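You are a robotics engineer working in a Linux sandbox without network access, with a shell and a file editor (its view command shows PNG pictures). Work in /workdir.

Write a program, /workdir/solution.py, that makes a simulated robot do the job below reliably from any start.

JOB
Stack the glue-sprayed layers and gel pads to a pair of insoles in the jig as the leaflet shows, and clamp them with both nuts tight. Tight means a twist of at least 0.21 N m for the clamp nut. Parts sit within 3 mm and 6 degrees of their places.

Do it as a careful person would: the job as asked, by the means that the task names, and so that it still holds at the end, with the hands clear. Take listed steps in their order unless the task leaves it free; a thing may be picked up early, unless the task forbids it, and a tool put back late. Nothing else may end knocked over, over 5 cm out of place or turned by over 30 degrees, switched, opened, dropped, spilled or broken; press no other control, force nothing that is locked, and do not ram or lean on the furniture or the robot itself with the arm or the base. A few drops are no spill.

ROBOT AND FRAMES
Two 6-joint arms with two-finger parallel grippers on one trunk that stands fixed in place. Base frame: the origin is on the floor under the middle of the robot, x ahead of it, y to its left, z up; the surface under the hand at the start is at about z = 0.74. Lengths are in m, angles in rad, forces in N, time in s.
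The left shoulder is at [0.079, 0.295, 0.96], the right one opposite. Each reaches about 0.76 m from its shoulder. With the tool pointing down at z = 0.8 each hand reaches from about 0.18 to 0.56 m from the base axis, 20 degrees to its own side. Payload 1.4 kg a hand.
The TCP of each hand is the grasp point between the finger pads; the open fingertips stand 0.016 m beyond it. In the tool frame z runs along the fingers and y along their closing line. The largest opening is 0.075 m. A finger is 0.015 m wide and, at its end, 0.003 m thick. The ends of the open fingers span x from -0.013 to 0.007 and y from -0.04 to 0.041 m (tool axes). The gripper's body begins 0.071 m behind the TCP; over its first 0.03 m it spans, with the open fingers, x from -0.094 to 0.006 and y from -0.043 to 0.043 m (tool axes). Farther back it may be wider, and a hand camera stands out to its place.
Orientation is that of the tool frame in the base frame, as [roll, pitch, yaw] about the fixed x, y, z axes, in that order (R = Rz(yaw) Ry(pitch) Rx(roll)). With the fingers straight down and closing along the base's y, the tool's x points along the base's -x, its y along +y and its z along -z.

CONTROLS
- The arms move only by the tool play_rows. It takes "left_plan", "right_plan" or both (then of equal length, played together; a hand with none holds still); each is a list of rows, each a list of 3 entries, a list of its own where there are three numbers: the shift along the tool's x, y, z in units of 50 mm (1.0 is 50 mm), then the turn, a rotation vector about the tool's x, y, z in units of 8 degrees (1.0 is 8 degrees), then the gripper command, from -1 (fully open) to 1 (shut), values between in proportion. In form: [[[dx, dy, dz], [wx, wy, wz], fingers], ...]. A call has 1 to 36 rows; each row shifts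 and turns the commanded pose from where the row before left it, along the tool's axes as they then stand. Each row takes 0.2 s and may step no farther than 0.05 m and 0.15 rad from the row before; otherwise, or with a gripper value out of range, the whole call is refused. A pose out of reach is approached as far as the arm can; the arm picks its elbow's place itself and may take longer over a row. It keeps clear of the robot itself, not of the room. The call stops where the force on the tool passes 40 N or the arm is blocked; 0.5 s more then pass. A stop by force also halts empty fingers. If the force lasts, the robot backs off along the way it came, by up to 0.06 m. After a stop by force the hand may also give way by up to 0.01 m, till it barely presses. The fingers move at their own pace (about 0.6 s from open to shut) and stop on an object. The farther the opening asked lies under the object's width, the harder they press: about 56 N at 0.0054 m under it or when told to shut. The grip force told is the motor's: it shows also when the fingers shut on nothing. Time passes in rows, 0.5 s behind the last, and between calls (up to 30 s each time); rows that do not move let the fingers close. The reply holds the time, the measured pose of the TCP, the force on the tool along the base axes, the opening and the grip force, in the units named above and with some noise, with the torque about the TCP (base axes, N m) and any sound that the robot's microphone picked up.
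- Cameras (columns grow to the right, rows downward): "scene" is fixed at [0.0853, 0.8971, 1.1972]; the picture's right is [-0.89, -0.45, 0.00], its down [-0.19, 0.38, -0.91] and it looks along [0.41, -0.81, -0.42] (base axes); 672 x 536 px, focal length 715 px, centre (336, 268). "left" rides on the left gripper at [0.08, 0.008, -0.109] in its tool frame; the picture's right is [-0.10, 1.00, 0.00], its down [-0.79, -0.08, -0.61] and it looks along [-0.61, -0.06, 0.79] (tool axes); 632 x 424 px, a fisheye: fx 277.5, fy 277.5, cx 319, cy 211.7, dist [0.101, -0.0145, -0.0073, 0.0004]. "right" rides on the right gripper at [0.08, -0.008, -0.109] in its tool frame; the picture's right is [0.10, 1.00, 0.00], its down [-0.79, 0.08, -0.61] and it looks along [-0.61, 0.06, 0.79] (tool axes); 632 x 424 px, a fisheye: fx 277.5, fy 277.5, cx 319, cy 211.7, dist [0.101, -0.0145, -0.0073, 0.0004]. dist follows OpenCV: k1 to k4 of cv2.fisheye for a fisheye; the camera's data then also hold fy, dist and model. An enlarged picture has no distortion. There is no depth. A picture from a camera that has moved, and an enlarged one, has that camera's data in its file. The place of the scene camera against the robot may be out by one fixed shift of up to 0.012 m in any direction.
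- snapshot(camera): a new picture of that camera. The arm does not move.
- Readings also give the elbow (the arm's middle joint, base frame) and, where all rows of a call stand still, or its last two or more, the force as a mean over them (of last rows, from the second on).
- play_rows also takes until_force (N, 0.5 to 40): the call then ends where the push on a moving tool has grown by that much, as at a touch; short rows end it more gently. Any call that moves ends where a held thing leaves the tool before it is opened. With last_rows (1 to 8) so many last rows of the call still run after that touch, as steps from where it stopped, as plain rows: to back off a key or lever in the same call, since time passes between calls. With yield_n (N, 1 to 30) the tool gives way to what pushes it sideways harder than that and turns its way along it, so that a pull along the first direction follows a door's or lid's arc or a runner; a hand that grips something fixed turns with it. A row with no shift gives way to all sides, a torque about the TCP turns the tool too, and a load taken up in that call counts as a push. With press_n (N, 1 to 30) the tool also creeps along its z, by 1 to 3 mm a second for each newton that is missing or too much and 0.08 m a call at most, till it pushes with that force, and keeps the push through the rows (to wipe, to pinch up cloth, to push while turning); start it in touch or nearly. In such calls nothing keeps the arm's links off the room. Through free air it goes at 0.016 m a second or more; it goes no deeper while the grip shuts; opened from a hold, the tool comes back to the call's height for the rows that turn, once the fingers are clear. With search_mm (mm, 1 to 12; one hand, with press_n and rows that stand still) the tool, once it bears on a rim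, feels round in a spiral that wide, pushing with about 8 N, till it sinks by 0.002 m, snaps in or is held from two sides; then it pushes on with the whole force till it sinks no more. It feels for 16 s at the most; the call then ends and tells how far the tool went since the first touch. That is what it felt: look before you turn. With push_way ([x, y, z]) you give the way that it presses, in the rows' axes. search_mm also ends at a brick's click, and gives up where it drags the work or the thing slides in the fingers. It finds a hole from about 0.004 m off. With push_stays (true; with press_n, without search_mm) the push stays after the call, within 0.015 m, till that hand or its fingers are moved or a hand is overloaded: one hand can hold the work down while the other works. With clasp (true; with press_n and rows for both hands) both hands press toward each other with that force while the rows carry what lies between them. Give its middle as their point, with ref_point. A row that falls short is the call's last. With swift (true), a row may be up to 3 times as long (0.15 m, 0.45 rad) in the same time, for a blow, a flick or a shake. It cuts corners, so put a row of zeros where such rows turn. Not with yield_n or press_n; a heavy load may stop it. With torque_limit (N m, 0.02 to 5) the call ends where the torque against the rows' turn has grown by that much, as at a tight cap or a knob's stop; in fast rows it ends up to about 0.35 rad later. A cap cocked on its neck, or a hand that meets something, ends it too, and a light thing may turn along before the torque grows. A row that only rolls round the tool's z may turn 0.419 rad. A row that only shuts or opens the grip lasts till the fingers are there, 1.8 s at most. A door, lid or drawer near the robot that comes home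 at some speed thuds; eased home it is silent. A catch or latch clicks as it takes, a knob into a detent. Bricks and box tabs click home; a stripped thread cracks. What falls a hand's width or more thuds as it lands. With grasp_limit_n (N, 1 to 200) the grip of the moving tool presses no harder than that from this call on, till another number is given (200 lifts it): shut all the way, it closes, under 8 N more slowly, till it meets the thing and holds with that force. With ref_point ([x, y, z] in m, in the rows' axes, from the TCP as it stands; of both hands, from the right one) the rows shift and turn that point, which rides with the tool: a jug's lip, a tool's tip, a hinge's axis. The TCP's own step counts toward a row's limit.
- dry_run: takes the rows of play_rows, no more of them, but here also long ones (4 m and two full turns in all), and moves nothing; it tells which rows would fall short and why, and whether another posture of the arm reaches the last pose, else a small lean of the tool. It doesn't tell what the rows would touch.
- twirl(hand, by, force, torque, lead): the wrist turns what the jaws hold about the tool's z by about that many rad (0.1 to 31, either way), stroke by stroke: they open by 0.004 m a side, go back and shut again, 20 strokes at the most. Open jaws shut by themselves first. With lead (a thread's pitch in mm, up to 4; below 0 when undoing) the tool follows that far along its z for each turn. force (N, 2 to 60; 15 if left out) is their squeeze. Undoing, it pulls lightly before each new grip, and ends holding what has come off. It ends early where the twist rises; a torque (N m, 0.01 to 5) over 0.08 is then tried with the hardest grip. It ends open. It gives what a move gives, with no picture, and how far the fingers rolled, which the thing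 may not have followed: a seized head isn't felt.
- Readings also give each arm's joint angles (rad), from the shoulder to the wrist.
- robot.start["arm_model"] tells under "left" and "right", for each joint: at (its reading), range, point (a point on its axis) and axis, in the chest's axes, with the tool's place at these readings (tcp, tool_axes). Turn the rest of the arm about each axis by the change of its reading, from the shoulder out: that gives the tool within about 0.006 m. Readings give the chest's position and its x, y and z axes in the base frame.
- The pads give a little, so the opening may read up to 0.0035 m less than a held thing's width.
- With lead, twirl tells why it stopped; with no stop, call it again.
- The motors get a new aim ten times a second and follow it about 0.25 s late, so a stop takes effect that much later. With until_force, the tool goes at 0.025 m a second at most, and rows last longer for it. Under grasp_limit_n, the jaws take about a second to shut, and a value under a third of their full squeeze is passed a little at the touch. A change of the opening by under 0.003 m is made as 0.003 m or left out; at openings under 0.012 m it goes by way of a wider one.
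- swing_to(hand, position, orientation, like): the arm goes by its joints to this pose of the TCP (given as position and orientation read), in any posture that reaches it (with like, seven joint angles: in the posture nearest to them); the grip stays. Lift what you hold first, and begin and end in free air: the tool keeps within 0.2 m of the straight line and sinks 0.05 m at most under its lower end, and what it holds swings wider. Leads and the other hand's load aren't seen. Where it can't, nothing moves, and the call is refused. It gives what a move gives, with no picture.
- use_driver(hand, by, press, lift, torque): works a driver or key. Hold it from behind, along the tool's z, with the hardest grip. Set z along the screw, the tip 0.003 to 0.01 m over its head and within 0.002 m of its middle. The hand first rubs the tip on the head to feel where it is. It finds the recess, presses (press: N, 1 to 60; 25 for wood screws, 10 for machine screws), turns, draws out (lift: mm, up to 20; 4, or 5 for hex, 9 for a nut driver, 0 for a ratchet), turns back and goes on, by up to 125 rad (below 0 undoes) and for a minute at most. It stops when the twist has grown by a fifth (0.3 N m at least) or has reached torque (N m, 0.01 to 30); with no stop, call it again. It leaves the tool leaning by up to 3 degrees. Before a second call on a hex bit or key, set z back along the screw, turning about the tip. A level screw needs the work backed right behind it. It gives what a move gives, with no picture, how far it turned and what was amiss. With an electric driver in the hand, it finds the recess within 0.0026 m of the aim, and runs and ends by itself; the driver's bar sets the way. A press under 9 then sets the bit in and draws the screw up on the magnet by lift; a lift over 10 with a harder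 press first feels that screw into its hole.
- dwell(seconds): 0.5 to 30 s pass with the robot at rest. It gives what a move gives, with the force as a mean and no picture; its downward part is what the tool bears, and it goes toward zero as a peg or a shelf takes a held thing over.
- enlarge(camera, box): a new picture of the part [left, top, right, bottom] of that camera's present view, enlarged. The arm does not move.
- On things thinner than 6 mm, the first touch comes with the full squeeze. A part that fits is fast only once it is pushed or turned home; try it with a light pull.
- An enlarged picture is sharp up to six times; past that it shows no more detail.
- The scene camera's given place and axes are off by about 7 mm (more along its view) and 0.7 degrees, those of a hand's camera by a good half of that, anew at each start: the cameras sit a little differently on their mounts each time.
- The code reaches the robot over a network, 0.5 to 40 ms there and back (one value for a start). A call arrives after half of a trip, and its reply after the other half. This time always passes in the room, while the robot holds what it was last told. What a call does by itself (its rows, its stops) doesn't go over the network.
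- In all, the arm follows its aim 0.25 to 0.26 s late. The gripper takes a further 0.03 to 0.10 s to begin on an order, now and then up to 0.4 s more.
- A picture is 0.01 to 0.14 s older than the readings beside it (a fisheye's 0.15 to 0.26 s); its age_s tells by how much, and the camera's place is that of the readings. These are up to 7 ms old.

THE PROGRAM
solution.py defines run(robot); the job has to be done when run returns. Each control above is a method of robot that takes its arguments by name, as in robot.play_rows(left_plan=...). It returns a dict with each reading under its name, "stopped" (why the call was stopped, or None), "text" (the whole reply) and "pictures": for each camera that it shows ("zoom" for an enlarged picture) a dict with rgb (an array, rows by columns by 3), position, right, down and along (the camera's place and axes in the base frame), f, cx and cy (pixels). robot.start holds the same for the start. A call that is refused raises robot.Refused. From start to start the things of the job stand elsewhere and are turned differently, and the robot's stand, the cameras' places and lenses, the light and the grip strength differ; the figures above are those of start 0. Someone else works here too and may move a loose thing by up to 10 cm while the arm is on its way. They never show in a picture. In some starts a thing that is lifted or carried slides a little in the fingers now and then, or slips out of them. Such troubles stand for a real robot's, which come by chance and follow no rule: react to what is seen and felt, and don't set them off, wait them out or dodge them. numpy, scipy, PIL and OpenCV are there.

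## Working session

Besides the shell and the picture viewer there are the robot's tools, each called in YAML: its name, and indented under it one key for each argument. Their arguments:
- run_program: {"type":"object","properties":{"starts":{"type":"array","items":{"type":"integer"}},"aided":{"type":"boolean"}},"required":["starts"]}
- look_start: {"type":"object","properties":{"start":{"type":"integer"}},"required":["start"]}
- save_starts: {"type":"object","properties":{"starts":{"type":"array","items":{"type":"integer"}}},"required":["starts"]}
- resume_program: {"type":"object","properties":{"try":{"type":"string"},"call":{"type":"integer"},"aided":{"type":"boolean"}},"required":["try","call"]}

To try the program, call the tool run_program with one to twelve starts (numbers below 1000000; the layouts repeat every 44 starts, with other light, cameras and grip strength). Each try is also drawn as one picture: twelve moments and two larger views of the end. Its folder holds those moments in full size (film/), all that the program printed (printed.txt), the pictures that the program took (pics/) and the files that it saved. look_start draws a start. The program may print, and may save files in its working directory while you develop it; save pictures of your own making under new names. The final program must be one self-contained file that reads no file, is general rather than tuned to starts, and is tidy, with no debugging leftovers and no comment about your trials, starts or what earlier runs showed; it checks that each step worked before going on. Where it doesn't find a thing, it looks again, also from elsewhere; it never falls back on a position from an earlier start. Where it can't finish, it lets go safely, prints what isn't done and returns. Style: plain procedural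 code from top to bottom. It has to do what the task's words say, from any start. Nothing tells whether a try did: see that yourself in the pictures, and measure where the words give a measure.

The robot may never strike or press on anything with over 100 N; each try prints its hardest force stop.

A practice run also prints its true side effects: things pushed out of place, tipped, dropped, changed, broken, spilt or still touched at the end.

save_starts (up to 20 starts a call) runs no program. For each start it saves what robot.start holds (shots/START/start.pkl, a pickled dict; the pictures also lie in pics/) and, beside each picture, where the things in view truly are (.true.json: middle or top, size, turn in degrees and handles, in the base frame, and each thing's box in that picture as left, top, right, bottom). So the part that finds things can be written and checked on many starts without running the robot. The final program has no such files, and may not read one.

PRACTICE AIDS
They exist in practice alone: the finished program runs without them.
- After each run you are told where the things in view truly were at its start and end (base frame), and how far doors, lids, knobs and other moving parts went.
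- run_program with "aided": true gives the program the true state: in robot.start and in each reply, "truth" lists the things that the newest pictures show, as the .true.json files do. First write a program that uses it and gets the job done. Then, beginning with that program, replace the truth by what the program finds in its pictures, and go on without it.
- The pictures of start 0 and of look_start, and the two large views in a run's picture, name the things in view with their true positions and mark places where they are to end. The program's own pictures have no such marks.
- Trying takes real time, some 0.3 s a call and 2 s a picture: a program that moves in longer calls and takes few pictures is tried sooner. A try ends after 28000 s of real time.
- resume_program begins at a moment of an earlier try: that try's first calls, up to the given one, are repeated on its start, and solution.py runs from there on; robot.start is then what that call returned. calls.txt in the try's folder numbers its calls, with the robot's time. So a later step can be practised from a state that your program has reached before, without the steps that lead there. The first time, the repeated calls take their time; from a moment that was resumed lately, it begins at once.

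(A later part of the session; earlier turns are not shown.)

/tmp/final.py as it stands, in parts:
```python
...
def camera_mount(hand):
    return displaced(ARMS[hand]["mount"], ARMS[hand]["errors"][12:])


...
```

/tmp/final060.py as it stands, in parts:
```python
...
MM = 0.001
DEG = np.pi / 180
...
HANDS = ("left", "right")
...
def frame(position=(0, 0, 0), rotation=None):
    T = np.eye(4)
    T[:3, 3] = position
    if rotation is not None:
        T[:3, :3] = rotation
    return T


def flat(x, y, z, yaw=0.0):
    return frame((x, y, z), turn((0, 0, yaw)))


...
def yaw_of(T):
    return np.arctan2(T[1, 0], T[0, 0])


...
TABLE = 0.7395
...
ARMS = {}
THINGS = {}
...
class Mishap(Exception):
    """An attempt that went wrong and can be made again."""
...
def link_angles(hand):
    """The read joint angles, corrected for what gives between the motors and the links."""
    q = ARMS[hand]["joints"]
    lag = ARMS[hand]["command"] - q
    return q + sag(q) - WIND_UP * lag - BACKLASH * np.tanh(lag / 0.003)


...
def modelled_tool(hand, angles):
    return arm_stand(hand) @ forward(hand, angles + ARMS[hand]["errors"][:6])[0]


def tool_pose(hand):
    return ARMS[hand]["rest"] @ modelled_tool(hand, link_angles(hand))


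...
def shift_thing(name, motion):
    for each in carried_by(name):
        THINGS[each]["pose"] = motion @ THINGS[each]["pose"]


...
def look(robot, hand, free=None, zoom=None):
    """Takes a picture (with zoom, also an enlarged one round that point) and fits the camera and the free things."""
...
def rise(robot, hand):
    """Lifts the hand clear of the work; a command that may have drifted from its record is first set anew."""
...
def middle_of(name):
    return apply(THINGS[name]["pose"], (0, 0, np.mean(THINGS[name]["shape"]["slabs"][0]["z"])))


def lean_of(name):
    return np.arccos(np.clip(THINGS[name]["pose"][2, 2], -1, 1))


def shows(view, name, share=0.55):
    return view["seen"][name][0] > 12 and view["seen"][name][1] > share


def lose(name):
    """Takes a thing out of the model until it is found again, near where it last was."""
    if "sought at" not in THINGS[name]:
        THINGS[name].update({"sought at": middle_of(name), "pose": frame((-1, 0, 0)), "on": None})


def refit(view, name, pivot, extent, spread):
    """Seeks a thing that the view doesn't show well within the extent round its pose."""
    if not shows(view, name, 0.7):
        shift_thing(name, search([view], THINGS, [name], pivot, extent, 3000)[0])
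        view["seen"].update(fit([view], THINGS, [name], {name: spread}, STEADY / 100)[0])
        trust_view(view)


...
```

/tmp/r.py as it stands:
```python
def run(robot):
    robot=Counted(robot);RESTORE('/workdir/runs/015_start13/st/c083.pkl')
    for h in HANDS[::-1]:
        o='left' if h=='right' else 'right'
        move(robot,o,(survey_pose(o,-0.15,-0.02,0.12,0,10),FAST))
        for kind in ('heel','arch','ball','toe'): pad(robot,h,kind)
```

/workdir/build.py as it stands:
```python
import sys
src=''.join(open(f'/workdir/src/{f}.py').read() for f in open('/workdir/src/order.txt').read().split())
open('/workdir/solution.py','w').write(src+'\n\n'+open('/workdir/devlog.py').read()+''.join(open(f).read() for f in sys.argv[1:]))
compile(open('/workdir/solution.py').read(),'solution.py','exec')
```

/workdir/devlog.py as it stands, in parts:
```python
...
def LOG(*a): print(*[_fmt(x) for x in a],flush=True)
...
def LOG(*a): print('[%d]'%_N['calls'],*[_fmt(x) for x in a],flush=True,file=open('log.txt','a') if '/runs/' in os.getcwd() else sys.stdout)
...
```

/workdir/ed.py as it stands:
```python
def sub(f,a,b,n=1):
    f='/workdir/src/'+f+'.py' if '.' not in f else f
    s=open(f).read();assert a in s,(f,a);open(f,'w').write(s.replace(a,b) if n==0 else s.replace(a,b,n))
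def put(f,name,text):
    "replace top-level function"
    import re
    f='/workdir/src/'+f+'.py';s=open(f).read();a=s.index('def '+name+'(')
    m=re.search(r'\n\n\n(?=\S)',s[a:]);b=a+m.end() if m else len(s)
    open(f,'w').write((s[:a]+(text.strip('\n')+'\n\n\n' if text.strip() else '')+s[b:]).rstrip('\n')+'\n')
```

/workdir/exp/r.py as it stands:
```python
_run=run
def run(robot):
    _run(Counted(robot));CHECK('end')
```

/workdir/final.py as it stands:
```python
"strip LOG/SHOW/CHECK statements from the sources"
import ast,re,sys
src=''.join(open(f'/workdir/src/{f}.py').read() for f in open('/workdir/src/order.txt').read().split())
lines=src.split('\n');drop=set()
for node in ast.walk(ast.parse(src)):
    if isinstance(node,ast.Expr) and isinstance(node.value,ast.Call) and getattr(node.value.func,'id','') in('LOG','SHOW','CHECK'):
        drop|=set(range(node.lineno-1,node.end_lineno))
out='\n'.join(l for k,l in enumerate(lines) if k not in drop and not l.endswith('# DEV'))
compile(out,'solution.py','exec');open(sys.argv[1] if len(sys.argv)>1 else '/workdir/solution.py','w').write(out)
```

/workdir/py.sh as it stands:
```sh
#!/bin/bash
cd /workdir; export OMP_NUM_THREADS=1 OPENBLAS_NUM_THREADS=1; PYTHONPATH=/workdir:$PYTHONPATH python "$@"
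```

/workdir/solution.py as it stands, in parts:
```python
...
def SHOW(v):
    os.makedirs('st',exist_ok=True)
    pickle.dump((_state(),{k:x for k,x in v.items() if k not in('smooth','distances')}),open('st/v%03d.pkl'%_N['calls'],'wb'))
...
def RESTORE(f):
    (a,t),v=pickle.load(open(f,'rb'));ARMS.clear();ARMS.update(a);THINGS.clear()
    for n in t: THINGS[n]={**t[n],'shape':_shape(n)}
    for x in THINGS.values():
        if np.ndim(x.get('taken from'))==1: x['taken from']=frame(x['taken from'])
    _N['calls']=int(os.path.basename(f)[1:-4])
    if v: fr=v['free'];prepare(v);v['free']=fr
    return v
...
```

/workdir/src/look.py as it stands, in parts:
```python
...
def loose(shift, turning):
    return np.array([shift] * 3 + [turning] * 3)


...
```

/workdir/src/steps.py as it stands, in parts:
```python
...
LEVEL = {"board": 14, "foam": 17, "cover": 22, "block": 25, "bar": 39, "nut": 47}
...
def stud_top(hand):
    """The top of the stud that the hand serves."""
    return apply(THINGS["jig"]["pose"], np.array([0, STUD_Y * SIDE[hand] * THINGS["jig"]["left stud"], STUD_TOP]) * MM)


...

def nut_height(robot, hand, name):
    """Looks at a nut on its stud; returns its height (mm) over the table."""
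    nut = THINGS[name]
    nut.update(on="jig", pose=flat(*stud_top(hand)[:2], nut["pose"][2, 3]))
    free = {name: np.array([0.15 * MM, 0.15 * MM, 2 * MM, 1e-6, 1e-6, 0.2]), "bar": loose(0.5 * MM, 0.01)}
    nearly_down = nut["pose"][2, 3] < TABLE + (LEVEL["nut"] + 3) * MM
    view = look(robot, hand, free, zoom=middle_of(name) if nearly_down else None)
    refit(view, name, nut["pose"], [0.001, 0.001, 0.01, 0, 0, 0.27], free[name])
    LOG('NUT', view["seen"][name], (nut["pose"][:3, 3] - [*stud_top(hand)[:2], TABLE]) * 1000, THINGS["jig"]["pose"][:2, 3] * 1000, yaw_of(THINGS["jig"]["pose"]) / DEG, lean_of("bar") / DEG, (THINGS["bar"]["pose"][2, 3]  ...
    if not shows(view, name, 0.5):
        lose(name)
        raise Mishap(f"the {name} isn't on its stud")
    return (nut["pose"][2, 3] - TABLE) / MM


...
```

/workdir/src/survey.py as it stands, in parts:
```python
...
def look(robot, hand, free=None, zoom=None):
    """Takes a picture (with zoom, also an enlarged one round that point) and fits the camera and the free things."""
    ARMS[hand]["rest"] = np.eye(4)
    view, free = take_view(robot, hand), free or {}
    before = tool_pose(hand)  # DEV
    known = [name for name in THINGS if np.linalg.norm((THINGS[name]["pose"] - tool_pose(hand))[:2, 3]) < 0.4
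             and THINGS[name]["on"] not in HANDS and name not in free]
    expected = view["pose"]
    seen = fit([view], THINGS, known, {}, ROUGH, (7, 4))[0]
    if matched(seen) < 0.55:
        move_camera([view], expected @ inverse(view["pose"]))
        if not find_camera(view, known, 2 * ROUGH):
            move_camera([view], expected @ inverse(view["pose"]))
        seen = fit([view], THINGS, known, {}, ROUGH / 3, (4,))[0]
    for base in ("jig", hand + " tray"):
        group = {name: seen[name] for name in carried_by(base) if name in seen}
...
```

```bash
cd /workdir; for s in 108 158; do echo == $s; grep -n -B7 -A3 "MISHAP" runs/061_start$s/log.txt | cut -c1-220; done; for d in runs/061_*; do echo $d $(grep -c "camera " $d/log.txt) $(grep -c FOLLOW $d/log.txt); done
```

```text
== 108
245-[275] BEFORE left heel 85/0.94
246-[277] settled 1 [0.4 1.0 -0.7]
247-[278] GRIP left heel 26.90
248-[282] look left [0.4 1.0 -0.9 3.7 -2.0 -1.9] Ltray:90/0.66 Larch:85/0.91 Rtray:95/0.95 Rboard:81/0.91 Rfoam:219/0.99 Rcover:170/0.98 Rblock:40/1.00 Rarch:64/0.70 jig:207/0.79 Lheel:57/0.61 Lfoam:188/0.77 ODD 
249-[283] look zoom left [0.4 1.2 -1.0 3.7 -1.8 -2.6] Ltray:90/0.66 Larch:109/0.61 Rtray:103/0.95 Rboard:81/0.90 Rfoam:219/0.99 Rcover:171/0.99 Rblock:40/1.00 Rarch:66/0.65 jig:234/0.80 Lheel:122/0.55 Lfoam:310/0.88
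250-[283] LOAD left heel 122/1.00 [-0.3 0.0 -3.1 -12.2 1.0 3.5] 26.90
251-[284] SAID (stopped in row 3 (left hand): the force on the tool passed its limit at 40 N (the readings are from after the stop); the commanded pose is now the measured one)
252:[284] MISHAP stopped in row 3 (left hand): the force on the tool passed its limit at 40 N (the readings are from after the stop); the commanded pose is now the measured one
253-[290] look left [0.7 0.5 -0.6 1.2 -1.3 -3.9] Ltray:74/0.99 Lboard:42/0.90 Larch:68/0.10 Rtray:96/0.69 Rboard:87/0.74 Rfoam:220/0.98 Rcover:167/0.95 Rblock:68/0.99 Rarch:58/0.50 jig:201/0.68 Lheel:55/0.91 Lfoam:221/0.
254-[291] look zoom left [0.8 0.5 -0.6 1.4 -1.5 -4.1] Ltray:74/0.99 Lboard:70/0.71 Larch:102/0.32 Rtray:118/0.73 Rboard:87/0.74 Rfoam:220/0.98 Rcover:167/0.95 Rblock:68/0.99 Rarch:58/0.50 jig:230/0.71 Lheel:115/0.95 Lfoa
255-[291] LOAD left heel 115/0.95 [-0.3 0.0 -3.1 -12.2 0.5 3.5] 26.90
--
346-[406] settled 1 [1.4 -0.7 1.0]
347-[407] pad [4.6 0.2 0.6]
348-[408] pad [2.1 -1.0 -0.2]
349-[411] look right [-3.0 0.1 -0.2 -5.3 1.9 3.8] Ltray:79/0.99 Lboard:20/1.00 Lfoam:191/0.84 Lblock:132/0.94 Lheel:58/0.67 Larch:82/0.83 Lball:19/0.32 Rboard:136/0.96 Rheel:58/1.00 Rarch:68/1.00 Rtoe:41/0.93 jig:293/0.7
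350-[412] look zoom right [-3.1 -0.4 -0.2 -4.3 1.5 4.2] Ltray:95/0.98 Lboard:20/1.00 Lfoam:190/0.81 Lblock:145/0.94 Lheel:58/0.67 Larch:83/0.59 Lball:19/0.42 Rboard:211/0.85 Rheel:58/1.00 Rarch:116/0.80 Rtoe:82/0.72 jig:
351-[412] PAD right ball 0.96 0.33 [-0.0 -1.7 1.9 -9.5 -1.5 -0.1]
352-[420] SAID (stopped in row 3 (right hand): the force on the tool passed its limit at 42 N (the readings are from after the stop); the commanded pose is now the measured one)
353:[420] MISHAP stopped in row 3 (right hand): the force on the tool passed its limit at 42 N (the readings are from after the stop); the commanded pose is now the measured one
354-[426] look right [-2.9 -1.0 -1.0 -8.7 1.9 0.8] Ltray:53/1.00 Lboard:33/0.94 Lfoam:244/0.91 Lblock:65/0.75 Lheel:62/0.76 Larch:88/0.69 Lball:45/0.67 Rboard:135/0.94 Rheel:58/0.97 Rarch:54/0.93 Rball:74/0.54 Rtoe:46/0.
355-[427] look zoom right [-2.8 -1.0 -1.1 -7.8 1.5 1.6] Ltray:55/1.00 Lboard:33/1.00 Lfoam:245/0.93 Lblock:65/0.75 Lheel:62/0.74 Larch:89/0.65 Lball:45/0.80 Rboard:207/0.78 Rheel:58/0.97 Rarch:93/0.89 Rball:146/0.34 Rtoe
356-[427] PAD right ball 0.92 0.23 [-0.1 -1.6 1.7 -9.7 -0.8 -0.1]
--
367-[447] BEFORE left block 249/0.87
368-[447] grasp left cover 0.00 -0.00 -34.00 0.00
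369-[449] look left [-0.8 0.4 0.0 -2.4 3.9 1.0] Ltray:54/0.93 Lblock:9/0.78 Lcover:203/0.98 ODD 
370-[449] BEFORE left cover 203/0.98
371-[450] settled 0 [0.5 -0.6 1.3]
372-[451] GRIP left cover 48.30
373-[452] SAID (stopped in row 9 (left hand): the held thing left the tool; the commanded pose is now the measured one)
374:[452] MISHAP stopped in row 9 (left hand): the held thing left the tool; the commanded pose is now the measured one
375-[457] look left [-0.8 0.9 0.3 -0.8 5.8 0.2] Ltray:87/0.92 Lblock:114/0.98 Rfoam:13/1.00 ODD Rboard:12/0.00
376-[457] seed left cover 0.31 0.89 [497 325] False
377-[457] seed left cover 0.15 0.48 [609 473] False
--
508-[589] slip [-0.2 -0.1 -4.6 0.1 0.5 90.3]
509-[590] slip [-1.0 -0.1 -14.7 0.0 0.2 89.9]
510-[591] wiggle [-0.1 1.3 9.7 0.2 0.2 -0.1]
511-[592] wiggle [0.1 0.8 9.7 0.1 0.1 0.2]
512-[593] wiggle [-0.5 0.7 8.3 0.2 0.2 -0.1]
513-[594] wiggle [-0.5 1.2 5.8 0.2 0.5 -0.1]
514-[595] wiggle [-0.4 1.1 4.6 0.1 0.3 -0.3]
515:[595] MISHAP the bar hasn't gone down over the stud
516-[597] wiggle [0.3 -0.1 1.1 -0.1 0.4 -0.1]
517-[601] look right [-3.1 -0.2 -0.1 -6.2 -0.5 2.5] Ltray:98/0.92 Lboard:57/0.28 Lblock:198/0.86 Rboard:125/0.85 Rfoam:110/0.94 Rcover:135/0.91 Rblock:186/0.88 jig:304/0.55 Lnut:58/0.86 bar:188/0.80 ODD 
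518-[601] PLACED bar [0.6 0.6 4.3 -0.1 1.4 0.4] [2.1 6.6] 188/0.80
== 158
36-[48] BEFORE right nut 139/0.72
37-[56] settled 6 [0.6 3.2 2.6]
38-[57] GRIP right nut 27.10
39-[57] nut lean left 0.00
40-[60] look right [1.7 1.9 1.7 -1.2 0.3 -0.5] Rtray:96/0.93 Rboard:261/0.98 Rfoam:419/0.89 Rcover:27/0.96 Rblock:216/0.92 Rheel:48/0.96 Rarch:101/0.97 Rball:97/0.93 Rtoe:61/0.95 Rnut:100/0.99 ODD 
41-[60] LOAD right nut 100/0.99 [3.0 0.1 2.4 -0.0 -5.0 -0.0] 27.10
42-[61] PUT right nut [4.4 -3.8 6.0 -0.8 -1.1 -0.4]
43:[62] MISHAP the right hand doesn't reach [ 0.52 -0.54  0.79]
44-[63] === checkpoint right nut clock 113.40 real 142 cpu 20
45-[67] look right [-1.1 -2.4 -0.8 -3.9 2.8 2.9] Lblock:134/0.79 Lball:99/0.89 Ltoe:61/0.95 Rtray:117/0.96 Rboard:258/1.00 Rfoam:469/0.99 Rblock:176/0.87 jig:487/0.85 Lnut:140/0.91 ODD Lboard:26/0.35
46-[67] seed bar 0.32 0.90 [467 -47.5] False
--
266-[337] pad [6.7 1.8 3.9]
267-[338] pad [5.2 1.1 4.9]
268-[339] pad [4.8 1.4 4.8]
269-[342] look right [-0.2 -0.7 -0.9 -0.6 1.8 3.8] Ltray:86/0.97 Lboard:85/0.48 Lfoam:261/0.88 Lblock:37/0.95 Larch:47/1.00 Ltoe:41/1.00 Rtray:88/0.97 Rcover:111/0.99 Rblock:36/1.00 Rtoe:41/0.15 jig:268/0.88 Rfoam:209/0.
270-[343] look zoom right [-0.2 -0.7 -0.9 -0.6 1.7 3.8] Ltray:86/0.97 Lboard:85/0.48 Lfoam:261/0.88 Lblock:37/0.95 Larch:47/1.00 Ltoe:41/1.00 Rtray:88/0.98 Rcover:111/0.99 Rblock:36/1.00 Rtoe:82/0.24 jig:319/0.89 Rfoam:3
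271-[343] PAD right toe 0.98 0.37 [0.6 0.6 2.4 6.1 -11.5 -0.8]
272-[350] SAID (stopped in row 4 (right hand): the force on the tool passed its limit at 40 N (the readings are from after the stop); the commanded pose is now the measured one)
273:[350] MISHAP stopped in row 4 (right hand): the force on the tool passed its limit at 40 N (the readings are from after the stop); the commanded pose is now the measured one
274-[356] look right [-0.4 -0.9 0.4 -0.9 0.4 1.9] Ltray:83/1.00 Lboard:101/0.45 Lfoam:298/0.87 Lblock:91/0.93 Larch:68/0.96 Ltoe:41/0.98 Rtray:92/0.98 Rcover:57/1.00 Rblock:18/1.00 Rarch:35/0.31 Rtoe:41/0.29 jig:308/0.85
275-[357] look zoom right [-0.3 -1.0 0.4 -0.6 0.5 2.0] Ltray:83/1.00 Lboard:101/0.46 Lfoam:297/0.87 Lblock:91/0.93 Larch:68/0.96 Ltoe:41/0.98 Rtray:92/0.98 Rcover:57/1.00 Rblock:18/1.00 Rarch:35/0.34 Rtoe:82/0.62 jig:363
276-[357] PAD right toe 0.98 0.00 [0.4 0.3 0.0 0.5 -1.2 -0.0]
runs/061_start104 44 4
runs/061_start105 11 0
runs/061_start108 14 0
runs/061_start146 10 0
runs/061_start155 10 0
runs/061_start156 10 0
runs/061_start157 11 0
runs/061_start158 13 2
runs/061_start160 11 0
runs/061_start161 11 0
runs/061_start162 11 0
runs/061_start163 10 0
```

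```bash
cd /workdir; grep -n "\] look [lr]\|checkpoint\|FOLLOW\|JIG AT" runs/061_start104/log.txt | awk '{ if ($2=="look") print $1,$3,$4,$5,$6,$7,$8,$9; else print $1,$2,$3,$4,$5,$6,$7,$8}' | cut -d: -f2- | awk 'NR%1==0' | sed -n '12,400p' | paste - - - | cut -c1-200 | sed -n '1,6p;40,75p'
```

```text
[59] === checkpoint right nut clock 111.30 real	[63] right [0.2 -0.6 0.1 0.9 -0.8 0.7]	[65] right [0.7 -0.1 0.7 -1.5 3.4 -1.4]
[67] right [-0.1 1.2 0.5 -3.2 -1.0 -3.0]	[69] right [-1.6 -0.9 1.0 -3.4 1.9 -1.9]	[74] right [-0.4 1.1 0.1 -0.7 0.2 0.4]
[76] === checkpoint bar clock 159.10 real 223	[81] left [-1.2 1.0 -0.3 2.7 4.7 0.4]	[86] right [-0.3 -0.1 0.4 -2.8 2.9 -1.8]
[107] JIG AT [403 5.8] -95.32 693/0.81 	[107] === checkpoint jig clock 224.20 real 282	[107] === checkpoint pulled clock 224.20 real 282
[110] left [-0.2 0.3 -0.2 -0.9 -0.5 -1.7]	[115] left [-1.6 2.2 1.2 5.4 10.9 -1.0]	[118] left [-2.5 2.1 0.5 6.4 12.5 -0.8]
[123] left [-1.5 1.1 1.5 8.3 10.7 -1.2]	[123] === checkpoint left board clock 256.40 real	[127] right [-1.0 -0.4 0.0 0.8 0.6 0.3]
[634] left [0.3 3.0 4.4 -2.7 21.3 0.8]	[639] left [-0.2 3.2 4.0 -1.2 20.0 0.1]	[644] left [-0.2 2.9 4.3 -1.3 20.3 1.4]
[650] left [-0.5 2.9 4.2 0.1 22.0 0.2]	[655] left [-0.5 3.2 3.9 0.3 21.3 1.2]	[662] left [-0.2 3.2 4.2 -0.0 21.1 0.1]
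[669] left [0.1 2.9 4.1 -1.3 18.9 1.2]	[670] === checkpoint left nut clock 1342.20 real	[675] right [-0.4 0.2 1.5 -1.6 -5.2 -2.6]
[681] right [0.8 2.9 3.1 -7.0 10.5 4.5]	[683] FOLLOW jig 672 0.33 [3.5 3.0 -0.0	[683] FOLLOW jig 1726 0.22 [-83.9 96.3 0.0
[683] right [-0.3 1.1 0.5 -0.3 -13.1 13.1]	[692] right [1.3 1.1 1.0 4.8 15.8 -3.0]	[698] right [1.6 2.2 0.9 3.6 17.0 1.1]
[704] right [4.9 3.1 0.9 3.9 16.1 3.9]	[710] right [5.6 4.6 0.8 3.7 17.2 7.3]	[716] right [5.9 4.5 1.0 4.4 18.3 7.8]
[722] right [6.8 5.2 0.8 3.6 16.6 9.6]	[729] right [7.3 4.9 0.8 4.4 17.0 9.3]	[735] right [7.5 4.9 0.6 4.2 16.8 9.6]
[741] right [7.5 5.3 0.6 4.4 17.0 8.4]	[747] right [8.3 6.1 0.6 5.1 17.8 11.1]	[753] right [8.7 6.8 0.8 4.6 16.0 13.3]
[759] right [9.2 5.9 0.9 3.9 17.5 14.7]	[767] right [9.2 5.3 0.7 3.5 17.8 14.0]	[775] right [9.4 5.2 0.9 3.8 16.8 13.8]
[776] === checkpoint right nut clock 1529.80 real	[781] left [9.1 4.8 3.4 9.6 23.3 12.7]	[785] left [9.0 5.2 4.6 -0.2 21.1 10.1]
[792] left [8.5 5.9 4.0 1.8 22.6 8.8]	[793] === checkpoint left nut clock 1565.00 real	[798] right [10.3 3.9 0.2 0.0 13.4 15.2]
[802] right [9.2 4.4 0.5 2.9 17.4 11.8]	[810] right [9.4 4.3 0.6 3.8 17.7 14.7]	[818] FOLLOW jig 1681 0.48 [4.3 -8.4 0.0
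[818] FOLLOW jig 1682 0.71 [3.4 -9.3 -0.0	[818] right [0.8 0.6 2.0 -0.7 8.2 1.6]	[824] right [13.6 1.2 2.6 -5.1 19.4 3.9]
[826] right [9.6 2.1 2.6 -18.2 12.3 1.9]	[829] right [10.1 1.1 3.9 -11.5 5.4 2.2]	[832] right [10.7 1.8 2.2 -14.2 19.9 -2.5]
[835] right [9.5 0.4 2.8 -10.8 10.6 2.3]	[838] right [-2.1 -1.4 2.1 -2.2 -1.4 -2.7]	[840] right [-0.2 -0.9 0.0 -2.2 0.4 -1.2]
```

```bash
cd /workdir; cat > /tmp/e.py <<'EOF'
from ed import *
sub('survey','''and THINGS[name]["on"] not in HANDS and name not in free]
''','''and THINGS[name]["on"] not in HANDS and name not in free] or [hand + " tray"]
''')
put('steps','nut_height','''
def keep_up_with_jig(hand):
    """Strokes may drag the jig: what the hand seems off by, beyond the arm's own error, is put down to that."""
    off = (tool_pose(hand) - modelled_tool(hand, link_angles(hand)))[:3, 3] * [1, 1, 0]
    motion = frame(np.clip(off, -4 * MM, 4 * MM) - off)
    shift_thing("jig", motion)
    ARMS[hand]["rest"] = motion @ ARMS[hand]["rest"]


def nut_height(robot, hand, name):
    """Looks at a nut on its stud; returns its height (mm) over the table. Once seen there, it gets a second look."""
    nut = THINGS[name]
    expected = flat(*stud_top(hand)[:2], nut["pose"][2, 3])
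    nut.update(on="jig", pose=expected)
    free = {name: np.array([0.15 * MM, 0.15 * MM, 2 * MM, 1e-6, 1e-6, 0.2]), "bar": loose(0.5 * MM, 0.01)}
    nearly_down = nut["pose"][2, 3] < TABLE + (LEVEL["nut"] + 3) * MM
    view = look(robot, hand, free, zoom=middle_of(name) if nearly_down else None)
    refit(view, name, nut["pose"], [0.001, 0.001, 0.01, 0, 0, 0.27], free[name])
    LOG('NUT', view["seen"][name], (nut["pose"][:3, 3] - [*stud_top(hand)[:2], TABLE]) * 1000, THINGS["jig"]["pose"][:2, 3] * 1000, yaw_of(THINGS["jig"]["pose"]) / DEG, lean_of("bar") / DEG, (THINGS["bar"]["pose"][2, 3] - TABLE) * 1000)
    seen_before, nut["seen"] = nut.get("seen"), shows(view, name, 0.5)
    if not nut["seen"]:
        nut["pose"] = expected
        if not seen_before:
            lose(name)
        rise(robot, hand)
        raise Mishap(f"the {name} isn't seen on its stud")
    keep_up_with_jig(hand)
    return (nut["pose"][2, 3] - TABLE) / MM
''')
EOF
PYTHONPATH=. python /tmp/e.py; python build.py exp/r.py; cat dev.py | head -30; for s in 146 160 161 162; do echo == $s; grep -n -B6 -A2 "MISHAP\|SAID" runs/061_start$s/log.txt | cut -c1-170 | tail -32; done
```

```text
import json,pickle,glob,sys,os,time
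from PIL import Image
_here=os.path.dirname(os.path.abspath(__file__))
for _f in open(_here+'/src/order.txt').read().split():
    exec(compile(open(f'{_here}/src/{_f}.py').read(),f'{_here}/src/{_f}.py','exec'))
exec(open(_here+'/devlog.py').read())
np.set_printoptions(precision=3,suppress=True,linewidth=170)
def loadpic(f):
    d=json.load(open(f.replace('.png','.json')));d['rgb']=np.array(Image.open(f).convert('RGB'));return d
def loadview(f): return make_view(loadpic(f))
def save(f,m): Image.fromarray(np.clip(m,0,255).astype('u1')).save(f if '/' in f else _here+'/pics/'+f)
def tile(ims,cols):
    h=max(m.shape[0] for m in ims);w=max(m.shape[1] for m in ims)
    M=np.zeros((h*((len(ims)+cols-1)//cols),w*cols,3),'u1')
    for i,m in enumerate(ims):
        if m.ndim==2: m=np.dstack([m]*3)
        M[i//cols*h:i//cols*h+m.shape[0],i%cols*w:i%cols*w+m.shape[1]]=np.clip(m,0,255)
    return M
def ortho(v,T,x0,x1,y0,y1,res,grid=0.01):
    X,Y=np.meshgrid(np.arange(x0,x1,res),np.arange(y1,y0,-res))
    m=np.clip(sample(v['rgb'],project(v,apply(T,np.stack([X,Y,X*0],-1))))*1.3,0,255).astype('u1')
    if grid:
        for x in np.arange(np.ceil(x0/grid),x1/grid):
            for y in np.arange(np.ceil(y0/grid),y1/grid):
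                cv2.circle(m,(int(round((x*grid-x0)/res)),int(round((y1-y*grid)/res))),1 if (x%5 or y%5) else 2,(0,255,255) if (x%5 or y%5) else (255,0,0),-1)
    return m
== 146
258-[309] look right [-1.0 0.1 0.4 -2.6 1.1 -0.8] Ltray:88/0.88 Lboard:107/0.67 Lfoam:305/0.94 Larch:68/0.97 Ltoe:41/1.00 Rtray:72/0.88 Rboard:41/0.95 Rtoe:41/0.46 jig:32
259-[310] look zoom right [-1.0 -0.2 0.0 -1.0 1.1 -1.4] Ltray:88/0.86 Lboard:106/0.67 Lfoam:305/0.93 Larch:68/0.97 Ltoe:41/1.00 Rtray:72/0.92 Rboard:58/0.95 Rtoe:82/0.30 
--
414-[481] slip [-4.4 1.2 1.0 -13.9 -14.1 89.1]
415-[482] slip [1.1 2.6 2.1 -14.0 -14.8 89.5]
416-[483] slip [3.5 2.8 1.4 -0.2 -1.2 90.1]
417-[484] slip [2.2 2.4 1.3 0.0 -0.9 90.2]
418-[485] wiggle [2.0 -3.1 26.1 -0.8 -0.6 -0.2]
419-[486] wiggle [2.5 -3.3 26.0 -0.6 -0.6 -0.3]
420:[486] MISHAP the bar hasn't gone down over the stud
421-[493] look right [2.4 -2.6 0.7 2.9 0.5 6.4] Ltray:119/0.80 Lboard:112/0.93 Lcover:111/0.95 Lblock:197/0.98 Rboard:53/0.72 Rfoam:58/0.64 Rcover:62/0.89 Rblock:145/0.93
422-[493] LOAD bar 141/0.87 [4.8 0.1 -3.3 0.0 -0.7 0.0] 20.90
--
633-[778] settled 1 [-0.4 -0.5 -0.2]
634-[780] stroke 28.90 [0.1 0.4 -0.2]
635-[784] look right [0.9 -1.8 0.3 1.6 1.0 1.7] Lboard:26/0.92 Lfoam:64/0.75 Lcover:89/0.96 Lblock:138/0.96 Rtray:44/0.98 Rboard:128/0.91 Rfoam:116/0.66 Rcover:111/0.85 R
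636-[785] look zoom right [1.4 -1.4 0.1 4.5 -0.1 2.6] Lboard:48/0.79 Lfoam:112/0.72 Lcover:151/0.78 Lblock:238/0.92 Rtray:44/0.98 Rboard:199/0.71 Rfoam:182/0.66 Rcover:17
637-[785] NUT 142/0.92 [0.0 -0.1 46.7] [506 5.9] -1.40 1.69 39.40
638-[786] settled 1 [0.4 -1.3 0.4]
639:[788] SAID (stopped in row 5 (right hand): the torque grew by the amount asked; the commanded pose is now the measured one)
640-[792] look right [1.3 -1.0 0.8 -1.4 1.8 8.5] Lboard:82/0.80 Lfoam:108/0.77 Lcover:126/0.94 Lblock:177/0.97 Rtray:51/0.96 Rboard:94/0.76 Rfoam:91/0.78 Rcover:98/0.63 R
641-[793] look zoom right [1.3 -0.7 0.6 0.5 0.9 7.9] Lboard:94/0.73 Lfoam:137/0.64 Lcover:165/0.83 Lblock:237/0.96 Rtray:51/0.92 Rboard:145/0.66 Rfoam:136/0.73 Rcover:148
--
647-[803] look zoom left [0.2 0.8 0.3 0.1 5.7 -2.8] Ltray:164/0.93 Lboard:91/0.84 Lfoam:101/0.88 Lcover:104/0.54 Rboard:107/0.92 Rfoam:108/0.45 Rcover:112/0.73 Rblock:189
648-[803] NUT 262/0.90 [-0.4 -0.2 47.4] [506 6.5] -1.40 0.61 37.99
649-[806] look left [-0.9 1.1 -0.0 -3.8 0.4 -5.4] Ltray:85/0.89 Lblock:155/0.86 Rfoam:9/0.67 Rcover:18/0.67 Rblock:26/0.73 jig:145/0.89 Lnut:128/0.95 bar:118/0.92 ODD Lbo
650-[807] look zoom left [-0.9 1.2 -0.0 -3.7 0.0 -3.8] Ltray:100/0.92 Lblock:176/0.85 Rfoam:9/0.67 Rcover:18/0.61 Rblock:26/0.73 jig:191/0.84 Lnut:262/0.97 bar:167/0.90
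651-[807] NUT 262/0.97 [-0.4 0.2 47.0] [506 6.5] -1.18 1.97 37.94
652-[807] settled 0 [-1.6 -0.7 -0.8]
653:[809] SAID (stopped in row 15 (left hand): the held thing left the tool; the commanded pose is now the measured one)
654-[813] look left [0.6 0.5 -0.4 1.6 8.3 -3.0] Ltray:112/0.92 Lboard:65/0.92 Lfoam:76/0.84 Lcover:76/0.54 Rboard:108/0.89 Rfoam:106/0.51 Rcover:109/0.71 Rblock:179/0.88 
655-[814] look zoom left [0.4 0.8 -0.2 0.7 7.2 -2.3] Ltray:151/0.94 Lboard:90/0.77 Lfoam:109/0.79 Lcover:107/0.50 Rboard:108/0.87 Rfoam:106/0.46 Rcover:109/0.71 Rblock:17
== 160
590-[713] NUT 266/0.97 [-0.1 -0.3 47.4] [475 61.2] -0.46 1.98 40.52
591-[713] settled 0 [2.2 -3.0 0.1]
592:[715] SAID (stopped in row 10 (left hand): the torque grew by the amount asked; the commanded pose is now the measured one)
593-[719] look left [-1.2 0.2 -1.1 0.5 1.5 5.2] Ltray:106/0.98 Lboard:9/0.89 Lfoam:74/0.93 Lcover:75/0.56 Lblock:141/0.92 Rboard:113/0.90 Rcover:111/0.99 Rblock:182/0.94 
594-[720] look zoom left [-1.2 0.2 -1.2 0.4 1.3 3.8] Ltray:145/0.96 Lboard:10/0.80 Lfoam:104/0.86 Lcover:104/0.61 Lblock:189/0.79 Rboard:113/0.91 Rcover:111/0.99 Rblock:1
--
600-[734] look zoom right [-0.9 0.6 -0.6 -3.8 3.9 0.3] Lboard:106/0.63 Lfoam:91/0.43 Lcover:83/0.90 Lblock:148/0.91 Rtray:58/0.91 Rboard:173/0.96 Rcover:155/0.60 Rblock:2
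601-[734] NUT 268/0.88 [0.0 -0.0 47.4] [474 61.6] -0.72 1.40 39.69
602-[737] look right [-0.1 1.7 0.0 -1.6 -0.2 -0.8] Lboard:96/0.81 Lfoam:93/0.69 Lcover:90/0.86 Lblock:153/0.93 Rtray:45/1.00 Rboard:101/0.70 Rfoam:100/0.70 Rcover:105/0.7
603-[738] look zoom right [-0.5 1.8 -0.6 1.3 3.6 3.0] Lboard:122/0.84 Lfoam:110/0.65 Lcover:100/0.85 Lblock:157/0.90 Rtray:48/1.00 Rboard:160/0.79 Rfoam:161/0.45 Rcover:1
604-[738] NUT 126/0.97 [0.3 0.1 47.1] [475 61.5] -0.74 0.90 39.82
605-[738] settled 0 [-1.5 0.4 -0.0]
606:[740] SAID (stopped in row 8 (right hand): the torque grew by the amount asked; the commanded pose is now the measured one)
607-[744] look right [-0.7 0.2 -0.5 -2.1 1.4 0.9] Lboard:73/0.73 Lcover:74/0.88 Lblock:128/0.91 Rtray:54/0.94 Rboard:79/0.94 Rcover:74/0.97 Rblock:119/0.87 jig:334/0.71 R
608-[745] look zoom right [-0.7 0.3 -0.6 -2.3 1.9 0.3] Lboard:103/0.57 Lcover:95/0.82 Lblock:137/0.91 Rtray:54/0.94 Rboard:123/0.95 Rcover:113/0.77 Rblock:178/0.88 jig:44
609-[745] NUT 242/0.97 [0.1 -0.0 47.1] [475 61.6] -0.74 0.28 39.91
610-[745] settled 0 [-2.8 1.3 -0.1]
611-[754] TWISTS (0.19 0.16 0.13 0.23 0.25 0.21 -0.07 0.00)
612-[756] settled 1 [0.0 -0.5 0.6]
613:[758] SAID (stopped in row 13 (right hand): the held thing left the tool; the commanded pose is now the measured one)
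614-[762] look right [-1.3 0.3 -0.7 -2.5 2.9 -2.2] Lboard:74/0.65 Lfoam:79/0.44 Lcover:76/0.92 Lblock:135/0.94 Rtray:53/0.96 Rboard:91/0.91 Rcover:79/0.92 Rblock:122/0.89
615-[763] look zoom right [-1.3 0.4 -0.7 -2.6 2.7 -1.5] Lboard:102/0.56 Lfoam:107/0.50 Lcover:91/0.88 Lblock:144/0.92 Rtray:53/0.96 Rboard:142/0.92 Rcover:114/0.78 Rblock
--
634-[795] settled 0 [1.9 -0.1 0.8]
635-[796] GRIP rod 28.90 20.00
636-[797] haul [11.9 -1.0 0.0] [12.9 0.6 0.8] left:[7.0 0.0 0.0] right:[7.0 0.0 0.0]
637-[798] haul [2.7 -0.1 -0.2] [1.4 0.8 0.1] left:[8.2 -0.1 0.0] right:[8.3 0.1 0.1]
638-[799] haul [-2.3 0.6 -0.3] [-5.3 0.7 -0.8] left:[8.5 -0.1 -0.0] right:[8.4 0.1 0.1]
639-[800] haul [0.2 1.0 -0.6] [-3.3 0.8 -0.6] left:[8.2 -0.0 -0.0] right:[7.9 0.2 0.0]
640:[801] SAID (stopped in row 6 (right hand): the held thing left the tool; the commanded pose is now the measured one)
641-[810] JIG AT [528 59.4] 0.46 365/0.70
642-[810] === checkpoint jig clock 1506.20 real 2692 cpu 87
== 161
600-[728] NUT 268/0.89 [-0.5 0.2 47.8] [498 0.8] -2.98 0.66 38.14
601-[731] look left [1.4 0.5 0.1 4.6 0.2 -3.3] Ltray:99/0.95 Lboard:39/0.95 Lfoam:42/0.43 Lcover:51/0.69 Lblock:157/0.96 Rblock:18/0.56 jig:160/0.83 Lnut:126/0.91 bar:99/
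602-[732] look zoom left [1.7 0.9 0.0 2.2 0.6 -2.6] Ltray:116/0.97 Lboard:39/0.95 Lfoam:42/0.43 Lcover:51/0.69 Lblock:179/0.96 Rblock:18/0.50 jig:206/0.82 Lnut:260/0.92 b
603-[732] NUT 260/0.92 [-0.3 -0.2 47.5] [499 1.6] -3.13 1.18 37.63
604-[732] settled 0 [-0.4 3.3 -1.0]
605:[734] SAID (stopped in row 24 (left hand): the held thing left the tool; the commanded pose is now the measured one)
606-[738] look left [0.8 0.6 0.0 0.4 4.1 -4.7] Ltray:113/0.90 Lboard:73/0.48 Lfoam:57/0.67 Lcover:47/0.47 Lblock:149/0.90 Rboard:109/0.98 Rfoam:97/0.74 Rcover:103/0.89 Rb
607-[739] look zoom left [0.5 1.1 -0.0 0.3 3.5 -1.1] Ltray:159/0.94 Lboard:99/0.45 Lfoam:84/0.69 Lcover:71/0.45 Lblock:186/0.83 Rboard:109/0.98 Rfoam:96/0.77 Rcover:103/0
608-[739] NUT 274/0.88 [-0.4 0.1 47.2] [499 2.1] -2.96 0.61 37.95
609-[739] settled 0 [-1.5 -1.1 -0.7]
610-[748] TWISTS (0.19 0.30 0.23 0.16 0.23 0.13 0.08 0.17)
611-[749] settled 0 [-2.6 1.2 -0.6]
612:[751] SAID (stopped in row 4 (left hand): the torque grew by the amount asked; the commanded pose is now the measured one)
613-[755] look left [0.6 0.7 0.0 0.5 5.0 -3.4] Ltray:115/0.93 Lfoam:58/0.71 Lcover:54/0.54 Lblock:130/0.85 Rboard:109/0.98 Rfoam:98/0.80 Rcover:103/0.94 Rblock:174/0.95 j
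614-[756] look zoom left [0.2 0.9 0.2 1.0 4.4 -0.8] Ltray:164/0.95 Lfoam:83/0.67 Lcover:78/0.38 Lblock:186/0.85 Rboard:109/0.98 Rfoam:98/0.83 Rcover:103/0.93 Rblock:174/0
615-[756] NUT 139/0.93 [-0.8 0.1 47.6] [499 1.9] -2.95 0.59 37.89
616-[756] settled 0 [-0.4 -0.1 0.2]
617-[766] TWISTS (0.17 0.40 0.51 0.48 0.44 0.34 0.35 0.19 0.15)
618-[767] settled 0 [2.6 0.4 0.4]
619:[769] SAID (stopped in row 4 (left hand): the torque grew by the amount asked; the commanded pose is now the measured one)
620-[773] look left [0.3 0.5 0.2 0.4 4.3 -4.1] Ltray:116/0.91 Lboard:73/0.42 Lfoam:59/0.63 Lcover:54/0.48 Lblock:142/0.92 Rboard:109/0.99 Rfoam:98/0.80 Rcover:103/0.95 Rb
621-[774] look zoom left [0.2 0.8 0.2 0.2 4.0 -1.9] Ltray:164/0.93 Lboard:99/0.39 Lfoam:83/0.60 Lcover:77/0.47 Lblock:176/0.79 Rboard:109/0.98 Rfoam:98/0.81 Rcover:103/0.
--
627-[785] look zoom right [0.8 -0.2 0.1 0.4 2.1 2.1] Lboard:164/0.73 Lfoam:164/0.71 Lcover:157/0.91 Lblock:206/0.95 Rtray:58/1.00 Rboard:154/0.87 Rfoam:151/0.71 Rcover:14
628-[785] NUT 280/0.89 [-0.2 -0.2 47.2] [498 2.2] -3.11 0.79 37.53
629-[788] look right [-0.4 -0.8 0.4 1.6 0.7 -1.8] Lboard:53/0.87 Lfoam:73/0.62 Lcover:69/0.99 Lblock:101/0.95 Rtray:46/0.98 Rboard:112/0.96 Rfoam:105/0.80 Rcover:101/0.96
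630-[789] look zoom right [-0.2 -1.1 0.4 0.4 1.5 -0.6] Lboard:96/0.78 Lfoam:131/0.71 Lcover:128/0.86 Lblock:161/0.85 Rtray:46/0.98 Rboard:174/0.80 Rfoam:162/0.75 Rcover:1
631-[789] NUT 284/0.92 [0.0 -0.3 47.1] [498 1.3] -3.13 2.10 38.92
632-[789] settled 0 [0.3 1.9 -1.5]
633:[791] SAID (stopped in row 20 (right hand): the held thing left the tool; the commanded pose is now the measured one)
634-[795] look right [0.2 -1.4 0.7 -0.6 1.8 1.3] Lboard:97/0.87 Lfoam:114/0.64 Lcover:108/0.98 Lblock:165/0.94 Rtray:54/1.00 Rboard:85/0.99 Rfoam:86/0.81 Rcover:84/0.96 R
635-[796] look zoom right [0.3 -1.3 0.4 1.4 1.9 3.2] Lboard:123/0.76 Lfoam:155/0.56 Lcover:155/0.85 Lblock:208/0.92 Rtray:56/1.00 Rboard:132/0.89 Rfoam:130/0.68 Rcover:12
== 162
457-[565] NUT 139/0.93 [-0.2 0.1 52.2] [475 61.4] -1.38 0.53 40.66
458-[565] settled 0 [0.4 -2.6 0.2]
459-[567] stroke 28.40 [0.9 -1.3 -0.6]
460-[570] look left [-1.3 0.6 0.8 4.5 0.6 -0.8] Ltray:82/1.00 Lboard:31/0.45 Lfoam:33/0.64 Lcover:33/0.82 Lblock:151/0.95 jig:140/0.93 Lnut:134/0.96 bar:102/0.96 ODD 
461-[570] NUT 134/0.96 [-0.1 0.1 51.6] [475 61.5] -1.38 0.47 40.68
462-[570] settled 0 [0.4 -2.0 0.2]
463:[571] MISHAP the fingers missed the left nut on its stud
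464-[575] look left [-1.7 0.6 0.1 4.1 0.2 -0.7] Ltray:92/1.00 Lboard:30/0.50 Lfoam:30/0.73 Lcover:31/0.90 Lblock:144/0.94 Rfoam:17/0.88 Rblock:18/0.67 jig:138/0.94 Lnut:1
465-[575] NUT 133/1.00 [-0.2 0.1 51.5] [475 61.5] -1.37 0.46 40.76
--
600-[761] look zoom left [-1.1 0.9 -0.3 -0.1 8.1 -0.7] Ltray:159/0.99 Lfoam:103/0.33 Lcover:88/0.18 Lblock:197/0.82 Rboard:96/0.15 Rfoam:107/0.30 Rcover:102/0.88 Rblock:1
601-[761] NUT 266/0.95 [-0.2 0.7 47.8] [474 61.7] -1.59 0.41 38.30
602-[764] look left [-1.9 0.7 0.3 3.9 0.5 -4.5] Ltray:83/1.00 Lfoam:43/0.60 Lcover:46/0.87 Lblock:157/0.93 jig:144/0.90 Lnut:121/0.98 bar:102/0.84 ODD Lboard:38/0.29
603-[765] look zoom left [-1.8 0.7 0.3 3.6 0.5 -3.3] Ltray:95/1.00 Lfoam:43/0.60 Lcover:44/0.82 Lblock:178/0.93 jig:188/0.82 Lnut:246/0.99 bar:141/0.91
604-[765] NUT 246/0.99 [-0.3 0.1 47.4] [474 61.6] -1.56 0.88 39.09
605-[765] settled 0 [0.1 -2.9 0.9]
606:[767] SAID (stopped in row 16 (left hand): the held thing left the tool; the commanded pose is now the measured one)
607-[771] look left [-1.6 1.0 -0.0 1.7 8.5 -2.8] Ltray:99/0.96 Lblock:137/0.70 Rcover:96/0.95 Rblock:170/0.92 jig:203/0.72 Rnut:53/0.70 Lnut:125/0.88 bar:252/0.97 ODD Lfo
608-[772] look zoom left [-1.5 1.1 0.0 1.7 8.2 -1.1] Ltray:129/0.96 Lblock:181/0.72 Rcover:96/0.93 Rblock:170/0.91 jig:274/0.65 Rnut:52/0.71 Lnut:258/0.91 bar:311/0.89
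--
614-[783] look zoom right [-0.6 -1.3 -0.8 -1.1 4.4 7.1] Lboard:104/0.70 Lfoam:85/0.60 Lcover:81/0.91 Lblock:145/0.92 Rtray:55/0.95 Rboard:149/0.61 Rcover:124/0.77 Rblock:
615-[783] NUT 258/0.95 [-0.1 -0.4 47.1] [474 62.0] -1.40 0.21 39.09
616-[786] look right [-0.2 -1.9 -0.6 2.0 -0.7 1.7] Lboard:90/0.90 Lfoam:89/0.71 Lcover:92/0.87 Lblock:131/0.97 Rtray:47/1.00 Rboard:103/0.87 Rfoam:101/0.60 Rcover:101/0.9
617-[787] look zoom right [-0.6 -2.0 -0.9 2.7 -0.8 2.2] Lboard:113/0.70 Lfoam:103/0.72 Lcover:99/0.78 Lblock:131/0.90 Rtray:49/1.00 Rboard:170/0.68 Rfoam:165/0.52 Rcover:
618-[787] NUT 272/0.88 [0.2 -0.6 47.3] [474 62.0] -1.57 0.85 38.93
619-[787] settled 0 [-1.4 -0.1 -0.9]
620:[789] SAID (stopped in row 24 (right hand): the held thing left the tool; the commanded pose is now the measured one)
621-[793] look right [-0.5 -1.3 -1.1 -0.5 0.5 4.3] Lboard:68/0.85 Lfoam:69/0.74 Lcover:64/0.94 Lblock:73/0.95 Rtray:53/0.92 Rboard:78/0.95 Rcover:70/0.91 Rblock:113/0.96 
622-[794] look zoom right [-0.7 -1.0 -1.3 -2.5 2.0 5.6] Lboard:103/0.82 Lfoam:92/0.64 Lcover:73/0.96 Lblock:72/0.60 Rtray:53/0.92 Rboard:124/0.60 Rcover:100/0.82 Rblock:1
```

```bash
cd /workdir; cat > /tmp/t.py <<'EOF'
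import dev
from dev import *
G=dev.__dict__
d='/workdir/runs/061_start104/st/'
for call in (747,775,818):
    v=RESTORE(d+'v%03d.pkl'%call)
    def tv(robot,hand,at=None,**k):
        w=dict(v);w['pose']=tool_pose(hand)@camera_mount(hand);return w
    G.update(take_view=tv,SHOW=lambda v:None,rise=lambda r,h:print('rise'))
    for k in range(2):
        try: print(nut_height(None,'right','right nut'),THINGS['jig']['pose'][:2,3])
        except Mishap as m: print(m,THINGS['right nut']['on'])
v=RESTORE(d+'v840.pkl')
for n in THINGS: THINGS[n]['pose']=frame((0,0.4,0))@THINGS[n]['pose']
print(look(None,'right')['seen'])
EOF
./py.sh /tmp/t.py | cut -c1-200; python final.py; python -m pyflakes solution.py 2>/dev/null; awk 'length>120' solution.py | wc -l; wc -l solution.py; grep -n "LOG\|SHOW\|CHECK\|DEV\|open(" solution.py; cp solution.py /tmp/final062.py; rm -rf /tmp/src062; cp -r src /tmp/src062
```

```text
[747] camera right 0.70 [10.3 6.1 -0.3 4.9 17.8 11.0]
[747] look right [8.4 6.1 0.6 5.1 17.9 10.9] Ltray:133/0.82 Lboard:111/0.44 Lfoam:98/0.68 Lcover:107/0.60 Lblock:185/0.87 Rboard:59/0.76 Rfoam:99/0.61 Rcover:112/0.62 Rblock:200/0.96 jig:246/0.58 Lnut
[747] NUT 163/0.88 [0.2 -0.0 50.2] [409 7.3] -96.26 1.04 37.85
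50.193539203361226 [0.405 0.005]
[747] camera right 0.70 [5.8 3.6 -0.1 6.2 15.8 8.6]
[747] look right [4.8 3.6 0.8 5.7 16.6 4.5] Ltray:134/0.82 Lboard:112/0.45 Lfoam:98/0.71 Lcover:107/0.57 Lblock:185/0.86 Rboard:59/0.78 Rfoam:100/0.62 Rcover:112/0.62 Rblock:200/0.96 jig:245/0.56 Lnut
[747] NUT 161/0.86 [0.2 -0.0 50.4] [405 5.5] -96.56 1.09 37.83
50.358323853137875 [0.405 0.005]
[775] camera right 0.70 [11.8 5.3 0.2 3.8 16.7 13.6]
[775] look right [9.4 5.2 0.9 3.8 16.7 13.9] Ltray:134/0.81 Lboard:114/0.49 Lfoam:99/0.44 Lcover:107/0.65 Lblock:183/0.89 Rboard:51/0.76 Rfoam:86/0.57 Rcover:102/0.52 Rblock:189/0.94 jig:239/0.63 Lnut
[775] look zoom right [9.5 5.2 0.9 3.7 16.7 14.2] Ltray:268/0.81 Lboard:228/0.49 Lfoam:198/0.43 Lcover:214/0.65 Lblock:370/0.88 Rboard:102/0.76 Rfoam:172/0.57 Rcover:204/0.52 Rblock:378/0.94 jig:478/0
[775] NUT 314/0.90 [0.2 -0.0 48.8] [409 6.5] -96.38 1.15 37.71
48.84132107615036 [0.404 0.005]
[775] camera right 0.68 [6.3 4.0 0.3 3.6 16.4 13.7]
[775] look right [5.0 3.6 1.0 4.1 15.9 7.2] Ltray:133/0.82 Lboard:114/0.48 Lfoam:99/0.46 Lcover:107/0.67 Lblock:185/0.89 Rboard:50/0.76 Rfoam:86/0.57 Rcover:102/0.49 Rblock:189/0.94 jig:239/0.61 Lnut:
[775] look zoom right [5.8 3.8 1.0 4.4 16.1 4.9] Ltray:266/0.80 Lboard:228/0.48 Lfoam:198/0.46 Lcover:214/0.65 Lblock:374/0.88 Rboard:100/0.76 Rfoam:172/0.57 Rcover:202/0.50 Rblock:376/0.94 jig:478/0.
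[775] NUT 314/0.89 [0.3 -0.0 48.9] [406 6.1] -96.86 1.22 37.66
48.90372858377645 [0.404 0.006]
[818] camera right 0.68 [12.1 3.9 0.3 1.9 17.7 12.2]
[818] look right [9.6 4.3 0.6 2.4 17.4 13.9] Ltray:103/0.76 Lboard:93/0.52 Lfoam:89/0.69 Lcover:104/0.52 Lblock:181/0.83 Rboard:91/0.49 Rfoam:90/0.56 Rcover:95/0.55 Rblock:176/0.97 jig:237/0.59 Lnut:1
[818] look zoom right [9.6 4.5 0.6 2.3 17.2 15.0] Ltray:206/0.79 Lboard:186/0.55 Lfoam:178/0.64 Lcover:208/0.49 Lblock:362/0.83 Rboard:182/0.55 Rfoam:180/0.57 Rcover:190/0.57 Rblock:352/0.97 jig:476/0
[818] NUT 312/0.85 [0.2 -0.2 48.1] [409 5.6] -96.27 1.07 37.64
48.13578322386736 [0.404 0.005]
[818] camera right 0.69 [6.4 3.7 0.2 3.7 16.3 13.6]
[818] look right [4.7 3.6 0.8 4.4 16.0 9.6] Ltray:107/0.79 Lboard:93/0.52 Lfoam:89/0.69 Lcover:103/0.50 Lblock:181/0.85 Rboard:91/0.55 Rfoam:92/0.55 Rcover:95/0.52 Rblock:176/0.97 jig:239/0.61 Lnut:16
[818] look zoom right [5.3 3.6 0.7 4.2 16.2 7.5] Ltray:212/0.80 Lboard:186/0.53 Lfoam:178/0.67 Lcover:206/0.50 Lblock:364/0.84 Rboard:182/0.55 Rfoam:182/0.55 Rcover:190/0.53 Rblock:352/0.97 jig:472/0.
[818] NUT 314/0.87 [0.2 -0.2 48.3] [405 5.3] -96.63 1.28 37.56
48.259159433376 [0.404 0.005]
[840] camera right 0.00 [0.0 0.0 0.0 -0.0 -0.0 -0.0]
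[840] look right [0.0 0.0 0.0 0.0 -0.0 0.0]  ODD 
{'jig': (0, 0.0)}
0
2319 solution.py
```

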